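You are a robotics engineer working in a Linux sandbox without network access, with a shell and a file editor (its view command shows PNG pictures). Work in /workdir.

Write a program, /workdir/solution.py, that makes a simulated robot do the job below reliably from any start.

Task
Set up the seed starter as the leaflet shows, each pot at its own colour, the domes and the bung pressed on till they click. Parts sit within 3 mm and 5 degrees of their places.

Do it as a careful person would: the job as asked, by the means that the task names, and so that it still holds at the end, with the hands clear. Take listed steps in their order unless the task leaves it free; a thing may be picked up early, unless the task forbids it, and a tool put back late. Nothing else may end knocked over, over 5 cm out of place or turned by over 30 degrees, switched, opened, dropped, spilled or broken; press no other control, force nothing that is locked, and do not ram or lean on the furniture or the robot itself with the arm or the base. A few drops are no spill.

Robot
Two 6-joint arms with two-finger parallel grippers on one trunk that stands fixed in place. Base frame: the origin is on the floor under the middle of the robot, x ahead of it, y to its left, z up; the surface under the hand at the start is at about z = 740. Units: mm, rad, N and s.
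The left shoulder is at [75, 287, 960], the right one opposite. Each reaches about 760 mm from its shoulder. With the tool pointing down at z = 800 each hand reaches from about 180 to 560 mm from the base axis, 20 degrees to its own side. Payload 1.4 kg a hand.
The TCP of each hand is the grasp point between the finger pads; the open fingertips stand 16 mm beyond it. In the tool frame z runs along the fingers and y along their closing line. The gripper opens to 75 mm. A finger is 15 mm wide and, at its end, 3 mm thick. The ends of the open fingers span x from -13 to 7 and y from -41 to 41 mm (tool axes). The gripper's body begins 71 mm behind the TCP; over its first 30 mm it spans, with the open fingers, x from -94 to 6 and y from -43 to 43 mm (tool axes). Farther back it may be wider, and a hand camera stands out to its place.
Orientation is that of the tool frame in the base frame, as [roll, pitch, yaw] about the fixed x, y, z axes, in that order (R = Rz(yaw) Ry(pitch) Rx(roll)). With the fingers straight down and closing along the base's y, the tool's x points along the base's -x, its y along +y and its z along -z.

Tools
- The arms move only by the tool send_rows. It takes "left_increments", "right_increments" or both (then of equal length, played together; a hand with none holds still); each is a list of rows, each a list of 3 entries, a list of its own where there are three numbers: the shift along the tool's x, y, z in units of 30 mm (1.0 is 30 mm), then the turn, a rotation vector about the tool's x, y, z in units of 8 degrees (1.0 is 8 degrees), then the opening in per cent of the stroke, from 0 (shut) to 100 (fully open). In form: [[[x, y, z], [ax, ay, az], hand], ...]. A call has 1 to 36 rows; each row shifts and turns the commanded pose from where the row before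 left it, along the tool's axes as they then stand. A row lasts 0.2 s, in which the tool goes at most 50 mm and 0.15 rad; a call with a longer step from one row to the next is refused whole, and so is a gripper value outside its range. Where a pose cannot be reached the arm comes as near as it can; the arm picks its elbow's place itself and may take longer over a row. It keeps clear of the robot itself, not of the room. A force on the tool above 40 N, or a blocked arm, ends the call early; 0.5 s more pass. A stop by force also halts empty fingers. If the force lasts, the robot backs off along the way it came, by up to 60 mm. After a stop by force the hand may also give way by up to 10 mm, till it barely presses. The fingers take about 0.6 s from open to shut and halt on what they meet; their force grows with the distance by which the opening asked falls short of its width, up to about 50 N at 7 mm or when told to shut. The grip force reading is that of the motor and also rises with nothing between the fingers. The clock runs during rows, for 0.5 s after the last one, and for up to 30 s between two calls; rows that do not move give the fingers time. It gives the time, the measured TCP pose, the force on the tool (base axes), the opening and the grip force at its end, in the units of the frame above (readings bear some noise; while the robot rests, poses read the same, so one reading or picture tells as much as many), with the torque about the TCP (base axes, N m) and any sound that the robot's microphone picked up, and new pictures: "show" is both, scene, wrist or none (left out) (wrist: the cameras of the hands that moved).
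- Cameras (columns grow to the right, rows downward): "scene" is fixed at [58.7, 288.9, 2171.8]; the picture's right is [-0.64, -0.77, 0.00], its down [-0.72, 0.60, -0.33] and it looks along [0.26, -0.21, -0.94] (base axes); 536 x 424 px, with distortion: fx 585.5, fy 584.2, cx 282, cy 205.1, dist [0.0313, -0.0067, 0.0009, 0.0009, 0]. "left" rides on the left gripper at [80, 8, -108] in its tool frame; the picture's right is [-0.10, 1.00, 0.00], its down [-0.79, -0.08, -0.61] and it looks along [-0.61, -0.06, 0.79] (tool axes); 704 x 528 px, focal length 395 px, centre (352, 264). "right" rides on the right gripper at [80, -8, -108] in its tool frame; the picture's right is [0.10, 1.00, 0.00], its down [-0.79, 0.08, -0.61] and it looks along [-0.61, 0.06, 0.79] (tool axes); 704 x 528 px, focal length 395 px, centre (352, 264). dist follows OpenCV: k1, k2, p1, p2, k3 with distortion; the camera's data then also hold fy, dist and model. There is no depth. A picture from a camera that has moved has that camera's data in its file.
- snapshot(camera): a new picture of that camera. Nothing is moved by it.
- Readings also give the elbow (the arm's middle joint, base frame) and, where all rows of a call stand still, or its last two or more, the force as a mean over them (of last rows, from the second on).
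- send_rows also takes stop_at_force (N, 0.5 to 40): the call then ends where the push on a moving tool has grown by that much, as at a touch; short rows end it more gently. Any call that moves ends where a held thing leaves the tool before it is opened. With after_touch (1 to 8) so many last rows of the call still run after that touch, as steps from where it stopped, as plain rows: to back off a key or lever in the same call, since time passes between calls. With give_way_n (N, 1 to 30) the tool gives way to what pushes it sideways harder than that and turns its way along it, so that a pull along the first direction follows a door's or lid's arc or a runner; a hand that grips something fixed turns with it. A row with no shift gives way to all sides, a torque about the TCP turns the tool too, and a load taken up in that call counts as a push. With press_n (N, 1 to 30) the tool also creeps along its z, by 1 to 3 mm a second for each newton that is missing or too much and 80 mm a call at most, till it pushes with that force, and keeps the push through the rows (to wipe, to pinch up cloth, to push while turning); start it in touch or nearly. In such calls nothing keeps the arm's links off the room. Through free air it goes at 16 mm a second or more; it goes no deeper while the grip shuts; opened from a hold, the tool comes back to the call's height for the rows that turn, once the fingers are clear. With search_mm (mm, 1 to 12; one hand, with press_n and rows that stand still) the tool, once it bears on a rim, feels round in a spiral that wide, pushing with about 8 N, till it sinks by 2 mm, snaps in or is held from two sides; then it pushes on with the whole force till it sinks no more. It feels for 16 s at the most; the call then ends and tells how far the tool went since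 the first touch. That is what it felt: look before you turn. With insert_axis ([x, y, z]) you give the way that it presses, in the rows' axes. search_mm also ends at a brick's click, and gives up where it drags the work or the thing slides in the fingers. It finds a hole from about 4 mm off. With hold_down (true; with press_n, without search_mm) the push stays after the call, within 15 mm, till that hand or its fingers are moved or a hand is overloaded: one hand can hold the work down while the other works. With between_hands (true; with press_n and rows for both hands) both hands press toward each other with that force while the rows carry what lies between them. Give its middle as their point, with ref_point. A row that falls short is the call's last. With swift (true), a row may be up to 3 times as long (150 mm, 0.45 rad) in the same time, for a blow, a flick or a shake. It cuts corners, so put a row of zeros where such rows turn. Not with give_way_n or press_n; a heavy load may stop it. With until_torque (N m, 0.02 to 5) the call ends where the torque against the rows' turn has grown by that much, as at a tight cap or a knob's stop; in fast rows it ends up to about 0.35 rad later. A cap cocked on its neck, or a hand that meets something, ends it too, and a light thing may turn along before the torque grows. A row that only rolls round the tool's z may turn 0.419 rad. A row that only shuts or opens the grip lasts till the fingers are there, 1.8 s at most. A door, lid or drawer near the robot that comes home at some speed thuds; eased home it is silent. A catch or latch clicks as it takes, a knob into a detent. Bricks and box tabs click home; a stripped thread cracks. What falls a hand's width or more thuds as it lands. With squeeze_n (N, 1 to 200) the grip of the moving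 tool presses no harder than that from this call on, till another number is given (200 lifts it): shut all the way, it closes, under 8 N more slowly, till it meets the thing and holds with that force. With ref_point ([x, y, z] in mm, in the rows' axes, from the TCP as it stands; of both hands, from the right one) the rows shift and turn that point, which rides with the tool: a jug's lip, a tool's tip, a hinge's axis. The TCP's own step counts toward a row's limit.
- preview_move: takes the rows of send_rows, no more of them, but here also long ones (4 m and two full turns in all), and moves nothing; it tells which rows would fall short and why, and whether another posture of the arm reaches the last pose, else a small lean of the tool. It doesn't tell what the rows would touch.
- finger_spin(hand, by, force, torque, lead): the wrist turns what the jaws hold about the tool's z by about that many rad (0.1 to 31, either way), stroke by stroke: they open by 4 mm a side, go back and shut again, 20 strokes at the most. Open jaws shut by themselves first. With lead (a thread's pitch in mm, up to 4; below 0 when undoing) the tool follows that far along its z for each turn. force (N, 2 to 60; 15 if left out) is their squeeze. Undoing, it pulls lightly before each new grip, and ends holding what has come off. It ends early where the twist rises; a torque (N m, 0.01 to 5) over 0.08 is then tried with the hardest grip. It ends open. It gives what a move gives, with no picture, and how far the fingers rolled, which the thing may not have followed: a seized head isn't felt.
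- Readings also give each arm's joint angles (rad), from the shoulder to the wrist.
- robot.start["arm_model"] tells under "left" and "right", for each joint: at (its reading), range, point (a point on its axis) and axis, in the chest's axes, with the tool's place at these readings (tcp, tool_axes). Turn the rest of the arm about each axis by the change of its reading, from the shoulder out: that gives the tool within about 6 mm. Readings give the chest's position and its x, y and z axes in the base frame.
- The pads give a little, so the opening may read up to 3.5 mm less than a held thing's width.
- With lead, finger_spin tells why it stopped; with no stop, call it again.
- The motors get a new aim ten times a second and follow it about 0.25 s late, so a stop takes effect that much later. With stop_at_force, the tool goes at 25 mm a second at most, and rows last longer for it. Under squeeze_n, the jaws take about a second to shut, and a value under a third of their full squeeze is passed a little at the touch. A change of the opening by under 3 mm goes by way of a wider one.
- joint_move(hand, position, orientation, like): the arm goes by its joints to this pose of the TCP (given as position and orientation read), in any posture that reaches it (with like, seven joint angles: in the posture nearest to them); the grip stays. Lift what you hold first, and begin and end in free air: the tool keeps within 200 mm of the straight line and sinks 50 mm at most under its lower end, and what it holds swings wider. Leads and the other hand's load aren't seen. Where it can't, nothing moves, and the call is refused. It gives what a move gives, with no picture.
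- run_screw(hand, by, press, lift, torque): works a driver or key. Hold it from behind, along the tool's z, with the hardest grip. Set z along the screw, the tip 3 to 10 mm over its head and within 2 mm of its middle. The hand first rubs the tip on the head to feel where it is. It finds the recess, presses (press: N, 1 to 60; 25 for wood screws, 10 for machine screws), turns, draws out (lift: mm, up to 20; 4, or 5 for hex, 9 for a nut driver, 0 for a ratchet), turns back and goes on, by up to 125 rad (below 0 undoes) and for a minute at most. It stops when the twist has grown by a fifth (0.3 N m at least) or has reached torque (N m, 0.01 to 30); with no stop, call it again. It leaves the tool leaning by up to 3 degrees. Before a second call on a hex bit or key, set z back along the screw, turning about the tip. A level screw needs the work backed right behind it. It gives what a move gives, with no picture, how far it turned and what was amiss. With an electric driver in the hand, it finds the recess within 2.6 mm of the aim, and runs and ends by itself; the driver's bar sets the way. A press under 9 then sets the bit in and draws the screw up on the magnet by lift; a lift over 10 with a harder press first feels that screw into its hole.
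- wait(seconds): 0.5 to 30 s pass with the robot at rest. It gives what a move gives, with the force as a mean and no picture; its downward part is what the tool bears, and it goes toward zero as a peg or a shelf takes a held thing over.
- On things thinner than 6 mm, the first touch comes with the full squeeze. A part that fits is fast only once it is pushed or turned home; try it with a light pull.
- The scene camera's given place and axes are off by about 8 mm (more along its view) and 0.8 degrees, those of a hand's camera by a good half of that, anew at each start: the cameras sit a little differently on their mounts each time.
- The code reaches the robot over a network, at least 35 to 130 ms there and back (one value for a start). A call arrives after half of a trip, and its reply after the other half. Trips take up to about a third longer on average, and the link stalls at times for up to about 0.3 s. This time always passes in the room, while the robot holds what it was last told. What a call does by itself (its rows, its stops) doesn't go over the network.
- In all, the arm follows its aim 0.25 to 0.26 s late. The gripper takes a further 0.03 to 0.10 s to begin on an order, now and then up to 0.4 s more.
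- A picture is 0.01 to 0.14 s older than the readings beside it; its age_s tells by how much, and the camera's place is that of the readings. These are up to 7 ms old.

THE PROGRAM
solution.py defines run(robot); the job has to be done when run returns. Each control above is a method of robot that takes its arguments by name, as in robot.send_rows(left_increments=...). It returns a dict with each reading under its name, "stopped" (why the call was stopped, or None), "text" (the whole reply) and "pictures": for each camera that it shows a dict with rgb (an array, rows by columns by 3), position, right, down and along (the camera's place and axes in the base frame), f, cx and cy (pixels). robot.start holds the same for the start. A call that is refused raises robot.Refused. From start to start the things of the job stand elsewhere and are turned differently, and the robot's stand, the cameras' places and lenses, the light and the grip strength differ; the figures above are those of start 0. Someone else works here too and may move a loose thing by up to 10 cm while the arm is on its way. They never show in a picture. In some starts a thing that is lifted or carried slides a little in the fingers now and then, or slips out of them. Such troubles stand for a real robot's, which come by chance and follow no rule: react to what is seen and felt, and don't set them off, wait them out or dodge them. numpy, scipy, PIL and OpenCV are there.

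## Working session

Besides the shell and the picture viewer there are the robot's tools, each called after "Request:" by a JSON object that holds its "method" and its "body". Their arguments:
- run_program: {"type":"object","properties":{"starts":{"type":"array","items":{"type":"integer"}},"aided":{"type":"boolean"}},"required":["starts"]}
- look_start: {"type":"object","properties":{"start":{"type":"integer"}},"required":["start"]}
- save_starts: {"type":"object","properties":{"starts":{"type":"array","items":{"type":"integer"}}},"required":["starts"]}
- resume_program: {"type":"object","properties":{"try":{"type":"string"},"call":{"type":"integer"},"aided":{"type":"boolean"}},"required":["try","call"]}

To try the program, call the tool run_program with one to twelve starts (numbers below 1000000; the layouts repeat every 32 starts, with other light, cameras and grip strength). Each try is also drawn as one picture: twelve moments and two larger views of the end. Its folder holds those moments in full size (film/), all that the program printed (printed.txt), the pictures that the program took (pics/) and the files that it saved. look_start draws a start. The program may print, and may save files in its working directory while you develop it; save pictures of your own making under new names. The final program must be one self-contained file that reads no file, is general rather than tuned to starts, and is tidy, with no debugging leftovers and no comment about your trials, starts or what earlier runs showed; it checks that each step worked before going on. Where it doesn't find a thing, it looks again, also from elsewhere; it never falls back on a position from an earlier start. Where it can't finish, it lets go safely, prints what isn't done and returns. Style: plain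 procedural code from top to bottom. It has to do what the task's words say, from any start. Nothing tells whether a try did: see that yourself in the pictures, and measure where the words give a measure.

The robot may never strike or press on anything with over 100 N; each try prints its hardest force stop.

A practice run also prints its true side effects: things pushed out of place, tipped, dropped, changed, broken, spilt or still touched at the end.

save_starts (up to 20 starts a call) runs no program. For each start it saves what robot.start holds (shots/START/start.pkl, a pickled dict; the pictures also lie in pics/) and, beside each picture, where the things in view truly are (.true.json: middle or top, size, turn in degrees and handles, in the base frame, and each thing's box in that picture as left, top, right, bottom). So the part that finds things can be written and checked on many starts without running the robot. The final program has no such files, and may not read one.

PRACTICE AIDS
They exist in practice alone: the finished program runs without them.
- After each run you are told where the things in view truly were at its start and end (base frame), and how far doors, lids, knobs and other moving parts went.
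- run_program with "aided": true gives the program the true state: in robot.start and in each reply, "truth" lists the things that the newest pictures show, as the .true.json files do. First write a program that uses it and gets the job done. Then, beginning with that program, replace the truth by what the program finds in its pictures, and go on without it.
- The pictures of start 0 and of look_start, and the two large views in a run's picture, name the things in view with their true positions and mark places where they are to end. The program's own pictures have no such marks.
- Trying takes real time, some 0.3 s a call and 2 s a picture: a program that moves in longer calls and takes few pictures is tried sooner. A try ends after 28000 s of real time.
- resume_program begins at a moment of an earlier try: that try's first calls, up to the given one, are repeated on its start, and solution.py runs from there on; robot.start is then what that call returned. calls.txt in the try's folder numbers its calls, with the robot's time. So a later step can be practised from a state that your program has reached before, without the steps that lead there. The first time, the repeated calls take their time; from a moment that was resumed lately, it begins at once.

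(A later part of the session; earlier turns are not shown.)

```bash
cd /workdir && sed -n 800,1180p solution.py
```

```text
    results = []
    for spot in candidates(view, kind, area, rest, 4 if large else 10):
        place, yaw = np.r_[spot, TABLE if kind == "trough" else BOARD], 0.0
        stages = ((80, 5, 0.5, 13), (8, 1.5, 0.06, 9)) if large else ((30, 3, 0, 1), (5, 1, 0, 1))
        for span, step, swing, count in stages:
            shifts, options = np.pad(grid(span, step), ((0, 0), (0, 1))), []
            for angle in yaw + np.linspace(-swing, swing, count):
                edges = outline(view, {"shape": SHAPES[kind], "pose": upright(place, angle) @ rest}, hands)
                edges = {key: value[::len(value) // 150 + 1] for key, value in edges.items()}
                coloured = ~np.isin(edges["colours"], COLOURLESS)
                pixels, depth = project(view, edges["points"] + shifts[:, None])
                gap = max(1.5, 0.8 * step * view["focal"][0] / depth.mean()) if coloured.any() else 0
                scores = region_score(view, edges, pixels, gap) / (edges["weight"] @ coloured + 3)
                options.append((scores.max(), angle, place + shifts[scores.argmax()]))
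            score, yaw, place = max(options, key=lambda option: option[0])
        results.append((score, upright(place, yaw) @ rest))
    return sorted(results, key=lambda result: -result[0])



# ---------------------------------------------------------------- moving


def distance(a, b):
    """How far apart two poses are in mm, with a turn counted at a lever of 300 mm."""
    twist = twist_between(a, b)
    return max(norm(twist[:3]), 300 * norm(twist[3:]))


def line(a, b, pace):
    """Poses evenly spaced on the way from a to b."""
    count = max(1, int(np.ceil(distance(a, b) / pace)))
    return [twisted(a, twist_between(a, b) * (i + 1) / count, a[:3, 3]) for i in range(count)]


def reset_aim(world, hand):
    """Make the commanded pose a known one: the pose that is read."""
    name, reply, robot = hand["name"], world["reply"], world["robot"]
    hand["aim"] = hand["reading"]
    try:
        take_reply(world, robot.joint_move(hand=name, position=reply[name + "_position"],
                                           orientation=reply[name + "_orientation"],
                                           like=reply[name + "_joint angles"]))
    except robot.Refused:
        pass


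def send(world, hand, aims, **options):
    """Send the rows that take the commanded pose through these poses. Says whether they all ran.
    The robot takes rows to 0.1 mm and 0.01 degrees, and so does the record of the commanded pose."""
    rows, ends, before = [], [], hand["aim"]
    for aim in aims:
        for end in line(before, aim, 44):
            step = inv(before) @ end
            shift, swing = step[:3, 3].round(1), np.degrees(turn_of(step[:3, :3])).round(2)
            before = before @ pose(shift, turn(np.radians(swing)))
            rows.append([(shift / 30).tolist(), (swing / 8).tolist(), hand["grip"]])
            ends.append(before)
    for first in range(0, len(rows), 36):
        reply = world["robot"].send_rows(**{hand["name"] + "_increments": rows[first:first + 36]}, **options)
        take_reply(world, reply)
        hand["aim"] = ends[first:first + 36][-1]
        if reply["stopped"] or "commanded pose" in reply["text"] or "out of reach" in reply["text"]:
            reset_aim(world, hand)
            return False
    return True


def send_angles(world, hand, path):
    """Send the joints along a path, with as much lift as keeps the arm from sagging under its load."""
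    arm, part = hand["arm"], held_by(world, hand)
    load = 1.45 if part and part["kind"] == "deck" else 0.45
    path = np.array(path) + load * read_tool(arm, path[-1])[1][2] / STIFFNESS
    path = np.clip(path, arm["low"] - 0.04, arm["high"] + 0.04)
    return send(world, hand, [read_tool(arm, angles)[0] for angles in path])


def send_to_goal(world, hand, path, goal):
    """Send the joints along a path that should leave them at a goal. If it does not, the robot may have
    held the commanded pose back, so that is made known again."""
    check(send_angles(world, hand, path), f"the {hand['name']} arm was stopped on its way")
    if norm((hand["angles"] - goal) / JERK) > 4:
        reset_aim(world, hand)


def friction(hand):
    """How far each joint trails its aim while it turns. At the shoulder this grows with the reach."""
    return FRICTION_LAG * [1, 0.4 - 0.6 * hand["model"][1][2, 1] / 500, 1, 1, 1, 1]


def move(world, hand, targets, pace=30):
    """Move the tool along straight lines through true poses, and slow down at the end.
    Each joint is led by as much as its friction makes it trail."""
    path, places = [hand["angles"]], [hand["pose"]]
    for target in targets:
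        places += line(places[-1], target, pace)
    places[-2:] = [*line(places[max(-3, -len(places))], places[-2], 16), *line(places[-2], places[-1], 8)]
    for place in places[1:]:
        path.append(solve_angles(hand["arm"], true_tool, place @ inv(hand["local"]), path[-1])[0])
    way, aims = np.zeros(6), []
    for last, angles in zip(path, path[1:]):
        moving = (abs(angles - last) > 1e-4) & (abs(np.array(path) - last).max(0) > FRICTION_LAG / 4)
        way = np.where(moving, np.sign(angles - last), way)
        aims += [point + way * friction(hand) for point in ([angles] if aims else [last, angles])]
    send_to_goal(world, hand, aims, path[-1])


def ease(world, hand, thing, target, weights):
    """A short, exact move of the hand or of a thing in it. The weights tell how much each part of the twist
    matters. Joints stick and slip, so only those turn that gain more than their jerks lose."""
    arm, start = hand["arm"], hand["angles"]
    offset = inv(hand["model"][0]) @ thing["pose"]

    def improve(angles, used):
        tool, slopes = true_tool(arm, angles)[:2] if angles is not start else hand["model"][:2]
        place = tool @ offset
        slopes = weights @ slopes_at(tool, slopes, place[:3, 3]) * used
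        miss = weights @ twist_between(place, target)
        step = joint_step(slopes, miss, (np.minimum(arm["low"], start) - angles) * used,
                          (np.maximum(arm["high"], start) - angles) * used)
        jerks = norm(slopes, axis=0) * np.maximum(JERK, 2 * JERK - abs(step))
        return norm(miss - slopes @ step) ** 2 + jerks @ jerks, angles + step, used

    options = [improve(start, np.array(used)) for used in product((0, 1), repeat=6)]
    _, goal, used = min(options, key=lambda option: option[0])
    if not used.any():
        return
    goal = improve(improve(goal, used)[1], used)[1]
    way = np.sign(goal - start)
    count = int(np.clip(distance(hand["model"][0], true_tool(arm, goal)[0]) / 3, 3, 14))
    aims = [start + way * friction(hand) + (goal - start) * i / count for i in range(count + 1)]
    send_to_goal(world, hand, aims, goal)


def bring(world, hand, thing, target, weights, tolerance, tries=4):
    """Ease a thing to a target until it is there."""
    for _ in range(tries):
        if norm(weights @ twist_between(thing["pose"], target)) < tolerance:
            break
        ease(world, hand, thing, target, weights)
    check(norm(weights @ twist_between(thing["pose"], target)) < 9,
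          f"the {hand['name']} arm does not get where it should")


def press(world, hand, point, first, last):
    """Push straight down at a point that rides on the tool, with a force that grows from first to last."""
    give = -slopes_at(*hand["model"][:2], point)[2] / STIFFNESS
    forces = [*np.linspace(first, last, 2 + int(abs(last - first) / 2)), last, last]
    send_angles(world, hand, [hand["angles"] + give * force for force in forces])


def lower(world, hand, point, depth):
    """Lower a point that rides on the tool by the shoulder alone, so that no other joint jerks it aside."""
    fall = -SHOULDER / slopes_at(*hand["model"][:2], point)[2, 1]
    start = hand["angles"] + np.sign(fall) * friction(hand)
    send_angles(world, hand, [start + fall * step for step in np.linspace(0, depth, 2 + int(depth / 2))])


def feel_round(world, hand, point, centre, radius):
    """Bear down lightly on a point that rides on the tool, and let the wrist circle it about a centre."""
    slopes = slopes_at(*hand["model"][:2], point)
    start = hand["angles"] - 2.5 * slopes[2] / STIFFNESS - np.sign(slopes[2]) * SHOULDER * friction(hand)
    sweep = np.linalg.pinv(slopes[:2] * [0, 0, 0, 1, 1, 0])
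    miss = (centre - point)[:2]
    spots = [miss + unit(miss) * radius * part for part in (0, 0.3, 0.6)]
    for i in range(24):
        spots.append(miss + turn(UP * 0.7 * i)[:2, :2] @ unit(miss) * radius * (0.7 + 0.3 * min(i / 9, 1)))
    send_angles(world, hand, [start + sweep @ spot for spot in [*spots, miss, miss]])


def relax(world, hand):
    """Take the strain out of the joints, so that the tool presses on nothing."""
    send_angles(world, hand, [hand["angles"]])


def set_grip(world, hand, opening):
    hand["grip"] = 100 * opening / STROKE
    send(world, hand, [hand["aim"]] * 2)


def travel(world, hand, target):
    """Take an empty hand to a pose, over the top of everything."""
    height = max([BOARD + 80] + [part["pose"][2, 3] + SIZES[part["kind"]][2] for part in standing(world)]) + 45
    ends = [shifted(end, UP * max(height - end[2, 3], 0)) for end in (hand["pose"], target)]
    move(world, hand, [*ends, target])


def park(world, hand):
    rest = pose((270, 450 * hand["side"], 970), leaning(0.5 * hand["side"], 5))
    if distance(hand["pose"], rest) > 40:
        travel(world, hand, rest)


def make_way(world, hand, target):
    """Park the other hand if it is near where this one is going."""
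    if norm((other_hand(world, hand)["pose"] - target)[:2, 3]) < 220:
        park(world, other_hand(world, hand))


def other_hand(world, hand):
    return world["nodes"][HANDS[hand["side"] > 0]]


def nearer_hand(world, point):
    """The hand on whose side of the trough a point lies."""
    return world["nodes"]["left" if point[1] > world["nodes"]["trough"]["pose"][1, 3] else "right"]


# ---------------------------------------------------------------- looking

KIT = ("trough", "deck", *COLOURS, "bung", "block", "block", "block", "dome", "dome", "dome", "float")
WORK_AREA = (310, 730, -470, 570)
# A part rests flat on its board. A dropped deck may also be propped up on the trough, the float or the pots.
FLAT = np.eye(4)
PROPPED = [pose(UP * height, turn(np.radians([roll, pitch, 0]))) for height, roll, pitch in
           ((28, -14, 0), (48, 0, 0), (60, -9, 0), (32, 12, 0), (28, 0, 24), (28, 0, -24))]


def take_view(world, hand=None):
    """A new picture from a hand's camera, or from the scene camera."""
    if hand is None:
        return view_from(world["nodes"]["scene camera"], world["robot"].snapshot(camera="scene")["pictures"]["scene"])
    send(world, hand, [hand["aim"]], show="wrist")
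    return view_from(hand["camera"], world["reply"]["pictures"][hand["name"]])


def look(world, hand):
    """Take a picture with this hand and fit the parts to it, in groups that move together.
    Loose parts that are lost, or are not where they were, are searched for."""
    view = take_view(world, hand)
    fit(world, view, [standing(world)] + [[part] for part in parts_of(world) if "arm" in root_of(part)])
    known = -1
    while known < len(parts_of(world)):
        known = len(parts_of(world))
        for part in loose(world):
            if part["lost"] or part["share"] > 0.6 and part["seen"] > 10 and part["support"] < 0.65:
                find_in(world, view, part)
    return view


def shows(part, support=0.5):
    """Whether the last picture showed the part where it is taken to be."""
    return not root_of(part)["lost"] and part["seen"] > 6 and part["support"] > support


def view_pose(point, heading, lean, away, below, aside=0.0):
    """A tool pose whose camera sees a point from some way off, some degrees below the picture's middle."""
    axes = leaning(heading + aside, lean)
    down = np.radians(52.3 - lean + below)
    eye = point - away * np.array([np.cos(heading) * np.cos(down), np.sin(heading) * np.cos(down), -np.sin(down)])
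    return pose(eye - axes @ [80, 0, -108], axes)


def look_at(world, hand, point, swing=0.0, away=370):
    """Look at a point from above and from the hand's own side."""
    targets = [view_pose(point, heading_to(hand, point) + swing, lean, away, 14) for lean in range(15, 45, 5)]
    target = next((target for target in targets if bend_at(hand, target) > 0.7), targets[-1])
    make_way(world, hand, target)
    travel(world, hand, target)
    return look(world, hand)


def learn_camera(world, hand):
    """Find how a hand's camera sits on its mount from the edges of the open fingers over the bare table."""
    for x, y in ((330, 130), (300, 220), (330, 60)):
        move(world, hand, [pose((x, y * hand["side"], 900), leaning(-0.5 * hand["side"], -10))])
        loosen(world, hand["camera"], (2, 2, 4, 0, 0, 0))
        fit(world, take_view(world, hand), [[finger] for finger in hand["fingers"]])
        if min(finger["support"] for finger in hand["fingers"]) > 0.7:
            break


def overlap(kind, place, other):
    """Whether a part of this kind at this pose would stand where another part is."""
    (small, small_place), (large, large_place) = sorted([(kind, place), (other["kind"], other["pose"])],
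                                                        key=lambda pair: SIZES[pair[0]][1])
    offset = (inv(large_place) @ small_place)[:2, 3]
    return (abs(offset) < np.add(SIZES[large][:2], 0.4 * SIZES[small][0])).all()


def free_places(world, view, part, area, rest):
    """Where in an area a picture seems to show this part, clear of the others, the likeliest place first."""
    others = [other for other in standing(world) if root_of(other) is not part and rest is FLAT]
    return [place for score, place in search(world, view, part["kind"], area, rest) if score > 0.15
            and place[0, 3] < WORK_AREA[1] and not any(overlap(part["kind"], place, other) for other in others)]


def lose(world, part):
    set_node(world, part, None, upright([*part["pose"][:2, 3], BOARD]), np.zeros(6))
    part["lost"] = True


def evidence(part):
    """How much of a part's whole outline the last picture showed."""
    return 0.0 if part["lost"] else part["support"] * part["share"]


def find_in(world, view, part):
    """Search a hand's picture for a better place for a part: near where it was or, if it is lost, everywhere."""
    before = remember(world)
    best = max(0.55, evidence(part) + 0.12), before
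    area = WORK_AREA if part["lost"] else np.repeat(part["pose"][:2, 3], 2) + [-140, 140, -140, 140]
    dropped = part["kind"] == "deck" and part["lost"] and world["surveyed"]
    for rest in [FLAT] + PROPPED * dropped:
        up, tilt = (5 if world["surveyed"] else 0.5, 0.1) if rest is FLAT else (15, 8)
        for place in free_places(world, view, part, area, rest)[:3]:
            set_node(world, part, None, place, (40, 40, up, tilt, tilt, 5 * (SIZES[part["kind"]][1] > 100)))
            refine(world, view, [part])
            if shows(part, 0.62) and evidence(part) > best[0] and abs(part["pose"][2, 3] - place[2, 3]) < 12 + 2 * tilt:
                best = evidence(part), remember(world)
            restore(world, before)
    restore(world, best[1])


def search_spots(world, part, spots):
    """Look at these spots (x, y, swing of the view) until a lost part is found."""
    for x, y, swing in spots:
        if part["lost"]:
            point = np.clip([x, y, BOARD + 20], [380, -400, 0], [660, 500, 1000])
            look_at(world, nearer_hand(world, point), point, swing)


def locate(world, part):
    """Find a lost part: where it was, from several sides; where the scene camera hints; or all over the table."""
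    search_spots(world, part, [(*part["pose"][:2, 3], swing) for swing in (0, 0.45, -0.45)])
    if part["lost"]:
        for name in HANDS:
            park(world, world["nodes"][name])
        hints = free_places(world, take_view(world), part, WORK_AREA, FLAT)[:2]
        search_spots(world, part, [(*place[:2, 3], 0) for place in hints])
        search_spots(world, part, [(x, y, 0) for y in (450, 250, 70, -130, -330) for x in (420, 600)])
    check(not part["lost"], f"the {part['kind']} is not to be found")


def add_parts(world):
    for i, kind in enumerate(KIT):
        name = f"{kind} {KIT[:i + 1].count(kind)}" if KIT.count(kind) > 1 else kind
        add_node(world, name, None, upright((520, 50, BOARD)), np.zeros(6), SHAPES[kind], kind)["lost"] = True


def survey(world):
    """Find the parts with each hand's camera."""
    add_parts(world)
    for name in HANDS:
        hand = world["nodes"][name]
        for aside in (360, 230, 60):
            look_at(world, hand, np.array([520, 50 + aside * hand["side"], BOARD + 20]))
        park(world, hand)
    world["surveyed"] = True
    for part in loose(world):
        locate(world, part)


def read_labels(world):
    """The colour of the label behind each of the deck's pot holes."""
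    deck = world["nodes"]["deck"]
    for swing in (0, 0.4, -0.4, 0.2):
        point = carry(deck["pose"], [0, 29, 15])
        view = look_at(world, nearer_hand(world, point), point, swing, 330)
        if not shows(deck):
            lose(world, deck)
            locate(world, deck)
            continue
        view["camera"], order = view["node"]["pose"], []
        for _, y in POT_HOLES:
            label = [[45, y + across, z] for across in range(-22, 23, 4) for z in (11, 14, 20, 23)]
            pixels = project(view, carry(deck["pose"], [label]))[0]
            shares = {colour: sample(colour_map(view, colour), pixels).mean() for colour in COLOURS}
            order += [colour for colour in COLOURS if shares[colour] > max(0.1, 0.7 * sum(shares.values()))]
        if sorted(order) == sorted(COLOURS):
            return order
    raise Trouble("the deck's labels cannot be read")


# ---------------------------------------------------------------- taking and placing

# For each kind: the spot that is taken, at the height of the fingertips; the width there;
# and the opening on the way there and on letting go.
GRIPS = {kind: dict(zip(("spot", "width", "approach", "release"), values)) for kind, values in {
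    "float": ((0, 0, 44), 7.8, 50, 30), "deck": ((-8, -4, -0.8), 19, 42, 36), "block": ((0, 0, 40), 41.2, 70, 58),
    "dome": ((0, 0, 51), 15.6, 50, 40), "bung": ((0, 0, 13.5), 23.2, 55, 36),
```

```bash
cd /workdir && sed -n 1180,1600p solution.py
```

```text
    "dome": ((0, 0, 51), 15.6, 50, 40), "bung": ((0, 0, 13.5), 23.2, 55, 36),
    **{colour: ((0, 0, 36.5), 49.4, 75, 62) for colour in COLOURS}}.items()}
# For each kind: the heights over its seat at which it enters something, each with the miss allowed there.
GATES = {"float": ((RING_TOP - TROUGH_FLOOR, 1.3),), "block": ((POT_RIM - POT_FLOOR, 2.5),), "bung": ((8, 1.3),),
         "deck": ((TROUGH_FLOOR + 78 - DECK_SEAT, 2.0), (TROUGH_RIM - DECK_SEAT, 1.5)),
         "dome": ((POT_FLOOR + 57 - DOME_SEAT, 3.0), (POT_RIM - DOME_SEAT, 1.8)),
         **{colour: ((30, 2.5),) for colour in COLOURS}}
CLICKING = ("dome", "bung")
PAD = np.array([0.0, 0.0, 10.0])


def weights_for(kind, height):
    """How much a miss counts along x, y and z, and a turn about them, for a part of this kind."""
    return np.diag([1, 1, height, 130, 60, 110] if kind == "deck" else [1, 1, height, 35, 35, 12])


def grip_pose(kind, lean):
    """The pose of the tool on a part that it takes at this lean."""
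    axes = leaning(0, lean)
    return pose(GRIPS[kind]["spot"] + UP * (axes @ (PAD - FINGER_CORNER))[2] - axes @ PAD, axes)


def bodies_of(world, without):
    """The solid bodies of the parts that stand, each with its part's pose."""
    return [(body, part["pose"]) for part in standing(world) if part is not without
            for body in part["shape"] if "planes" in body]


def crowding(world, tool, opening, part):
    """How badly the gripper at this pose would crowd the other parts."""
    corners = np.array([[6, 0, 17], [6, 3, 17], [-8, 0, 15], [-8, 3, 15], [6, 8, -10], [-31, 8, -10], [-31, 0, -10],
                        [6, 23, -48], [-54, 23, -40], [-54, 0, -40]], float) + [0, opening / 2, 0]
    palm, camera = [[x, 48, -58] for x in (8, -40, -94)], [[x, 20, z] for x in (60, 100) for z in (-90, -125)]
    corners = np.vstack([corners, palm, camera])
    corners = np.vstack([corners, (corners[2:] + corners[:-2]) / 2])
    points = carry(tool, np.vstack([corners, corners * [1, -1, 1]]))
    gaps = [(carry(inv(place), points) @ body["planes"][:, :3].T + body["planes"][:, 3]).max(1).min()
            for body, place in bodies_of(world, part) if body["reach"] < 120] + [points[:, 2].min() - BOARD]
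    return (np.maximum(10 - np.array(gaps), 0) ** 2).sum()


def turned(kind, place, yaw):
    """A round part stands upright and may count as having any turn. The deck's pose is given."""
    return place if kind == "deck" else upright(place[:3, 3], yaw)


def best_yaw(world, hand, part, place, grip, opening, height):
    """The cost and the best turn of a part at a place for a hand that has it in this grip, or None if it is
    out of reach there or at that height above."""
    direct = heading_to(hand, place[:3, 3])
    options = []
    for yaw in [yaw_of(place)] if part["kind"] == "deck" else direct + np.linspace(-0.6, 0.6, 9):
        tool = turned(part["kind"], place, yaw) @ grip
        options.append((crowding(world, tool, opening, part) + 40 * (yaw - direct) ** 2, yaw, tool))
    for cost, yaw, tool in sorted(options, key=lambda option: option[0])[:3]:
        bend = min(bend_at(hand, shifted(tool, UP * (height - place[2, 3]))), bend_at(hand, tool))
        if bend > 0.6:
            return cost + 600 * max(0.95 - bend, 0) ** 2, yaw
    return None


def headroom(world, start, end, part):
    """The height at which a part's foot passes over everything on the straight way between two points."""
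    tops = [BOARD, start[2], end[2]]
    for body, place in bodies_of(world, part):
        centre = carry(place, body["centre"])
        along = np.clip((centre - start)[:2] @ (end - start)[:2] / (norm((end - start)[:2]) ** 2 + 1), 0, 1)
        if norm((start + along * (end - start) - centre)[:2]) < body["reach"] + SIZES[part["kind"]][1] + 25:
            tops.append(centre[2] + (body["profile"][-1, 1] - body["profile"][0, 1]) / 2)
    return max(tops) + 24


def holds(world, hand, part):
    """Whether the fingers squeeze something of this part's width."""
    squeeze = world["reply"][hand["name"] + "_grip_force"]
    return -4.5 < hand["opening"] - GRIPS[part["kind"]]["width"] < 3 and squeeze > 2


def has_helper(kind):
    """Whether the other hand's camera watches a part of this kind go in. Pots have room enough without."""
    return kind not in COLOURS


def cameras_for(world, hand, part):
    return [hand, other_hand(world, hand)] if has_helper(part["kind"]) else [hand]


def place_helper(world, helper, kind, seat):
    """Set the idle hand where its camera sees the seat from the side, or out of the way."""
    point = carry(seat, [0, -80 * (kind == "deck"), GATES[kind][-1][0]])
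    target = view_pose(point, -0.9 * helper["side"], 35, 360, 19, -0.2 * helper["side"])
    if not has_helper(kind):
        park(world, helper)
    elif distance(helper["pose"], target) > 45:
        travel(world, helper, target)


def choose_grip(world, hand, part, seat):
    """The grip with the least lean that reaches both the part and its seat, and the part's turn for it."""
    kind, options = part["kind"], []
    height = headroom(world, part["pose"][:3, 3], seat[:3, 3], part)
    for lean in range(16, 62, 3):
        grip = grip_pose(kind, lean)
        there = best_yaw(world, hand, part, seat, grip, GRIPS[kind]["release"], height)
        here = there and best_yaw(world, hand, part, part["pose"], grip, GRIPS[kind]["approach"], height - 10)
        if here:
            options.append((here[0] + there[0] + 2 * lean, lean, here[1]))
        if options and min(options)[0] < 2 * lean + 6:
            break
    check(options, f"the {kind} is out of reach")
    return min(options)[1:]


def look_at_held(world, hand, part, cameras):
    """Measure how the held part sits in the fingers and stands to the rest, with these hands' cameras."""
    check(holds(world, hand, part), f"the {part['kind']} has slipped")
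    flat, pivot = part["kind"] == "deck", GRIPS[part["kind"]]["spot"]
    loosen(world, part, (0.7, 0.5, 0.7, 1.5, 1.5, flat), pivot)
    for camera in cameras:
        view = look(world, camera)
        if camera is hand and part["share"] > 0.3 and not shows(part, 0.58):
            memory = remember(world)
            loosen(world, part, (4, 1, 4, 5, 10, 4 * flat), pivot)
            fit(world, view, [[part]])
            if not shows(part, 0.4):
                restore(world, memory)
                part["mishaps"] += 1
                raise Trouble(f"the {part['kind']} hangs askew in the fingers")


def pick(world, hand, part, seat):
    """Take a part so that it can be put in its seat, and lift it."""
    kind, grip = part["kind"], GRIPS[part["kind"]]
    lean, yaw = choose_grip(world, hand, part, seat)

    def place():
        return turned(kind, part["pose"], yaw)

    def target(rise):
        return shifted(place() @ grip_pose(kind, lean), UP * rise)

    def confirm():
        before = part["pose"]
        look(world, hand)
        if not shows(part):
            lose(world, part)
        check(shows(part) and distance(upright(before[:3, 3]), upright(part["pose"][:3, 3])) < 15,
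              f"the {kind} is not where it was")

    top = max(SIZES[kind][2] - grip["spot"][2], 10) * (kind != "deck")
    hand["grip"] = 100 * grip["approach"] / STROKE
    make_way(world, hand, target(0))
    travel(world, hand, shifted(target(top + 50), target(0)[:3, 2] * [-80, -80, 0]))
    if part["parent"] is None:
        place_helper(world, other_hand(world, hand), kind, seat)
    confirm()
    move(world, hand, [target(top + 18)], pace=15)
    confirm()
    bring(world, hand, hand, target(top + 8), weights_for(kind, 0.1), 3)
    bring(world, hand, hand, target(0), weights_for(kind, 0.8), 1.8)
    confirm()
    bring(world, hand, hand, target(0), weights_for(kind, 0.8), 1.8)
    relax(world, hand)
    set_grip(world, hand, 0)
    check(holds(world, hand, part), f"the fingers missed the {kind}")
    part.update(clicks=world["clicks"], mishaps=0)
    part.setdefault("home", place())
    set_node(world, part, hand, place(), (1.2, 2, 0.7, 1, 1, 2 * (kind == "deck")))
    move(world, hand, [shifted(hand["pose"], UP * 30)], pace=8)
    look_at_held(world, hand, part, [hand])


def carry_over(world, hand, part, goal):
    """Carry the held part upright over everything to above a pose. Gives the part's turn there."""
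    height = headroom(world, part["pose"][:3, 3], goal[:3, 3], part)
    best = best_yaw(world, hand, part, goal, inv(part["local"]), GRIPS[part["kind"]]["release"], height)
    yaw = best[1] if best else yaw_of(goal) if part["kind"] == "deck" else heading_to(hand, goal[:3, 3])
    ends = [upright([*part["pose"][:2, 3], height], yaw_of(part["pose"])), upright([*goal[:2, 3], height], yaw)]
    move(world, hand, [end @ inv(part["local"]) for end in ends], pace=22)
    return yaw


def insert(world, hand, part, holder, spot):
    """Carry the held part over its seat and let it down into it, all the way."""
    kind, cameras = part["kind"], cameras_for(world, hand, part)

    def target(rise):
        return turned(kind, holder["pose"] @ pose(spot + UP * rise), yaw)

    def rise():
        return (part["pose"] - target(0))[2, 3]

    def line_up(gate, tolerance):
        """Set the part a little over the gate, on the arc along which the shoulder will lower it."""
        arc = slopes_at(*hand["model"][:2], target(gate)[:3, 3])[:, 1]
        weights = weights_for(kind, 0.22) @ (np.eye(6) - np.outer(arc / arc[2] - np.eye(6)[2], np.eye(6)[2]))
        bring(world, hand, part, twisted(target(gate - 1), 8 * arc / arc[2], target(gate)[:3, 3]), weights, tolerance)

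    def enters(gate):
        lower(world, hand, part["pose"][:3, 3], max(rise() - gate, 0) + 5)
        for radius in (5, 8):
            if rise() > gate - 3:
                feel_round(world, hand, part["pose"][:3, 3], target(0)[:3, 3], radius)
        return rise() < gate - 3 or kind == "bung"

    yaw = carry_over(world, hand, part, holder["pose"] @ pose(spot))
    look_at_held(world, hand, part, cameras)
    for gate, allowed in GATES[kind]:
        for attempt in range(4):
            if rise() > gate + 35:
                move(world, hand, [target(gate + 20) @ inv(part["local"])], pace=12)
            if attempt:
                ease(world, hand, part, shifted(part["pose"], UP * 8), weights_for(kind, 1))
            line_up(gate, allowed + 1)
            look_at_held(world, hand, part, cameras if attempt or allowed < 2.5 else [hand])
            line_up(gate, allowed)
            if enters(gate):
                break
        else:
            raise Trouble(f"the {kind} does not go in")
    stop = max(gate + 1.5 - carry(inv(part["local"]), FINGER_CORNER)[2], 0) if kind == "block" else 0
    before = np.inf
    while stop + 6 < rise() < before - 2:
        before = rise()
        ease(world, hand, part, target(max(rise() - 22, stop - 1.5)), weights_for(kind, 0.5))
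    if rise() > stop + 2.5:
        lower(world, hand, part["pose"][:3, 3], min(rise() - stop, 7))
    if kind in CLICKING:
        press_home(world, hand, part)
    else:
        look_at_held(world, hand, part, cameras)
        check(seat_miss(part, holder, spot + UP * stop) < 5.5, f"the {kind} is not down in its seat")


def press_home(world, hand, part):
    """Press the held part down, harder and harder until a click is heard."""
    force = 0
    while force < 22 and (world["clicks"] == part["clicks"] or not force):
        check(holds(world, hand, part), f"the {part['kind']} has slipped")
        press(world, hand, part["pose"][:3, 3], force, force + 4)
        force += 4
    press(world, hand, part["pose"][:3, 3], force, 0)
    check(world["clicks"] > part["clicks"], f"the {part['kind']} did not click")


def let_go(world, hand, part, holder, place):
    """Open the fingers on a part that stands at a place, and lift them clear of it."""
    kind = part["kind"]
    relax(world, hand)
    set_grip(world, hand, GRIPS[kind]["release"])
    set_node(world, part, holder, turned(kind, place, yaw_of(part["pose"])), (1.5, 1.5, 2, 2, 2, kind == "deck"))
    ease(world, hand, hand, shifted(hand["pose"], UP * 20), weights_for(kind, 0.3))
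    move(world, hand, [shifted(hand["pose"], UP * 25)], pace=15)


def put_back(world, hand, part):
    """Set a held part down where it was first taken from."""
    place = part["home"]
    if norm((part["pose"] - place)[:2, 3]) > 15:
        place = upright(place[:3, 3], carry_over(world, hand, part, place))
    move(world, hand, [shifted(place, UP * 8) @ inv(part["local"])], pace=8)
    lower(world, hand, part["pose"][:3, 3], (part["pose"] - place)[2, 3] + 3)
    let_go(world, hand, part, None, place)
    loosen(world, part, (4, 4, 0, 0, 0, 2 * (part["kind"] == "deck")))


def seat_miss(part, holder, spot):
    """How far the part is from its seat, at the worst corner on the level where it enters."""
    kind, offset = part["kind"], inv(holder["pose"] @ pose(spot)) @ part["pose"]
    corners = np.array(list(product((-1, 1), (-1, 1), (0,)))) * SIZES[kind] + UP * GATES[kind][-1][0]
    wanted = corners if kind == "deck" else carry(upright((0, 0, 0), yaw_of(offset)), corners)
    return norm(carry(offset, corners) - wanted, axis=1).max()


def check_seated(world, hand, part, holder, spot):
    """Look whether a part that was let go sits in its seat: with this hand, with the other, then from farther off."""
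    def seated():
        return shows(part, 0.55) and seat_miss(part, holder, spot) < 4.5

    for camera in cameras_for(world, hand, part):
        look(world, camera)
        if seated():
            return
    for swing in (0.3, -0.3):
        loosen(world, part, (3, 3, 5, 5, 5, 2 * (part["kind"] == "deck")))
        look_at(world, hand, part["pose"][:3, 3] + UP * 30, swing, 300)
        if seated():
            return
    raise Trouble(f"the {part['kind']} does not sit right")


# ---------------------------------------------------------------- the job


def next_part(world, kind, holder):
    """The loose part of this kind that is nearest to where it is to go."""
    return min((part for part in loose(world) if part["kind"] == kind),
               key=lambda part: (part["lost"], norm((part["pose"] - holder["pose"])[:2, 3])))


def get_clear(world, hand, patience):
    """After a trouble, leave a hand empty. It may keep a part with which it has had only so many mishaps."""
    part = held_by(world, hand)
    if part and hand["opening"] > 3:
        part["mishaps"] += 1
        if part["mishaps"] > patience or not holds(world, hand, part):
            put_back(world, hand, part)
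        return
    if part:
        lose(world, part)
    relax(world, hand)
    if hand["grip"] == 0:
        set_grip(world, hand, hand["opening"] + 15)


def fit_part(world, kind, holder, spot):
    """Put one part of this kind in its seat on the holder, and see that it sits there."""
    part, spot = next_part(world, kind, holder), np.array(spot, float)
    hand = nearer_hand(world, part["pose"][:3, 3])
    for attempt in range(7):
        try:
            if attempt:
                get_clear(world, hand, 1)
            if part["lost"]:
                locate(world, part)
            if part["parent"] is not hand:
                hand = nearer_hand(world, part["pose"][:3, 3] + [0, 120 * hand["side"], 0])
                pick(world, hand, part, holder["pose"] @ pose(spot))
            insert(world, hand, part, holder, spot)
            let_go(world, hand, part, holder, holder["pose"] @ pose(spot))
            under = holder
            while under is not None:
                loosen(world, under, (0.7, 0.7, 0.1, 0.1, 0.1, 0.2))
                under = under["parent"]
            if kind not in CLICKING:
                check_seated(world, hand, part, holder, spot)
            return
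        except (Trouble, world["robot"].Refused) as trouble:
            print(f"Trying again: {trouble}.")
    raise Trouble(f"the {kind} could not be put in")


def withdraw(world, hand):
    """Leave a hand empty and clear of everything."""
    for _ in range(3):
        try:
            if hand["grip"] == 0:
                get_clear(world, hand, 0)
            park(world, hand)
            return
        except (Trouble, world["robot"].Refused) as trouble:
            print(f"While withdrawing: {trouble}.")


def run(robot):
    world = make_world(robot)
    nodes, to_do = world["nodes"], ["float", "deck", "pots", "blocks", "domes", "bung"]
    for name in HANDS:
        reset_aim(world, nodes[name])
    try:
        for name in HANDS:
            learn_camera(world, nodes[name])
            park(world, nodes[name])
        survey(world)
        colours = read_labels(world)
        steps = {"float": [("float", "trough", (*STEM_HOLE, TROUGH_FLOOR))],
                 "deck": [("deck", "trough", (0, 0, DECK_SEAT))],
                 "pots": [(colour, "deck", (*hole, POT_SEAT)) for colour, hole in zip(colours, POT_HOLES)],
                 "blocks": [("block", colour, (0, 0, POT_FLOOR)) for colour in colours],
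                 "domes": [("dome", colour, (0, 0, DOME_SEAT)) for colour in colours],
                 "bung": [("bung", "deck", (*FILLER_HOLE, BUNG_SEAT))]}
        while to_do:
            for kind, holder, spot in steps[to_do[0]]:
                fit_part(world, kind, nodes[holder], spot)
            to_do.pop(0)
        print("The seed starter is set up.")
    except (Trouble, robot.Refused) as trouble:
        print(f"Stopped: {trouble}. Not done: {', '.join(to_do)}.")
    for name in HANDS:
        withdraw(world, nodes[name])
```

```bash
cd /workdir && grep -n -i -E "truth|trace|open\(|pickle|import " solution.py; md5sum solution.py; cp solution.py /tmp/final_candidate_1.py
```

```text
7:from itertools import product
9:import cv2
10:import numpy as np
11:from scipy.spatial import ConvexHull
12:from scipy.spatial.transform import Rotation
9e714088c5bf3f263c71975d75ed41ca  solution.py
```

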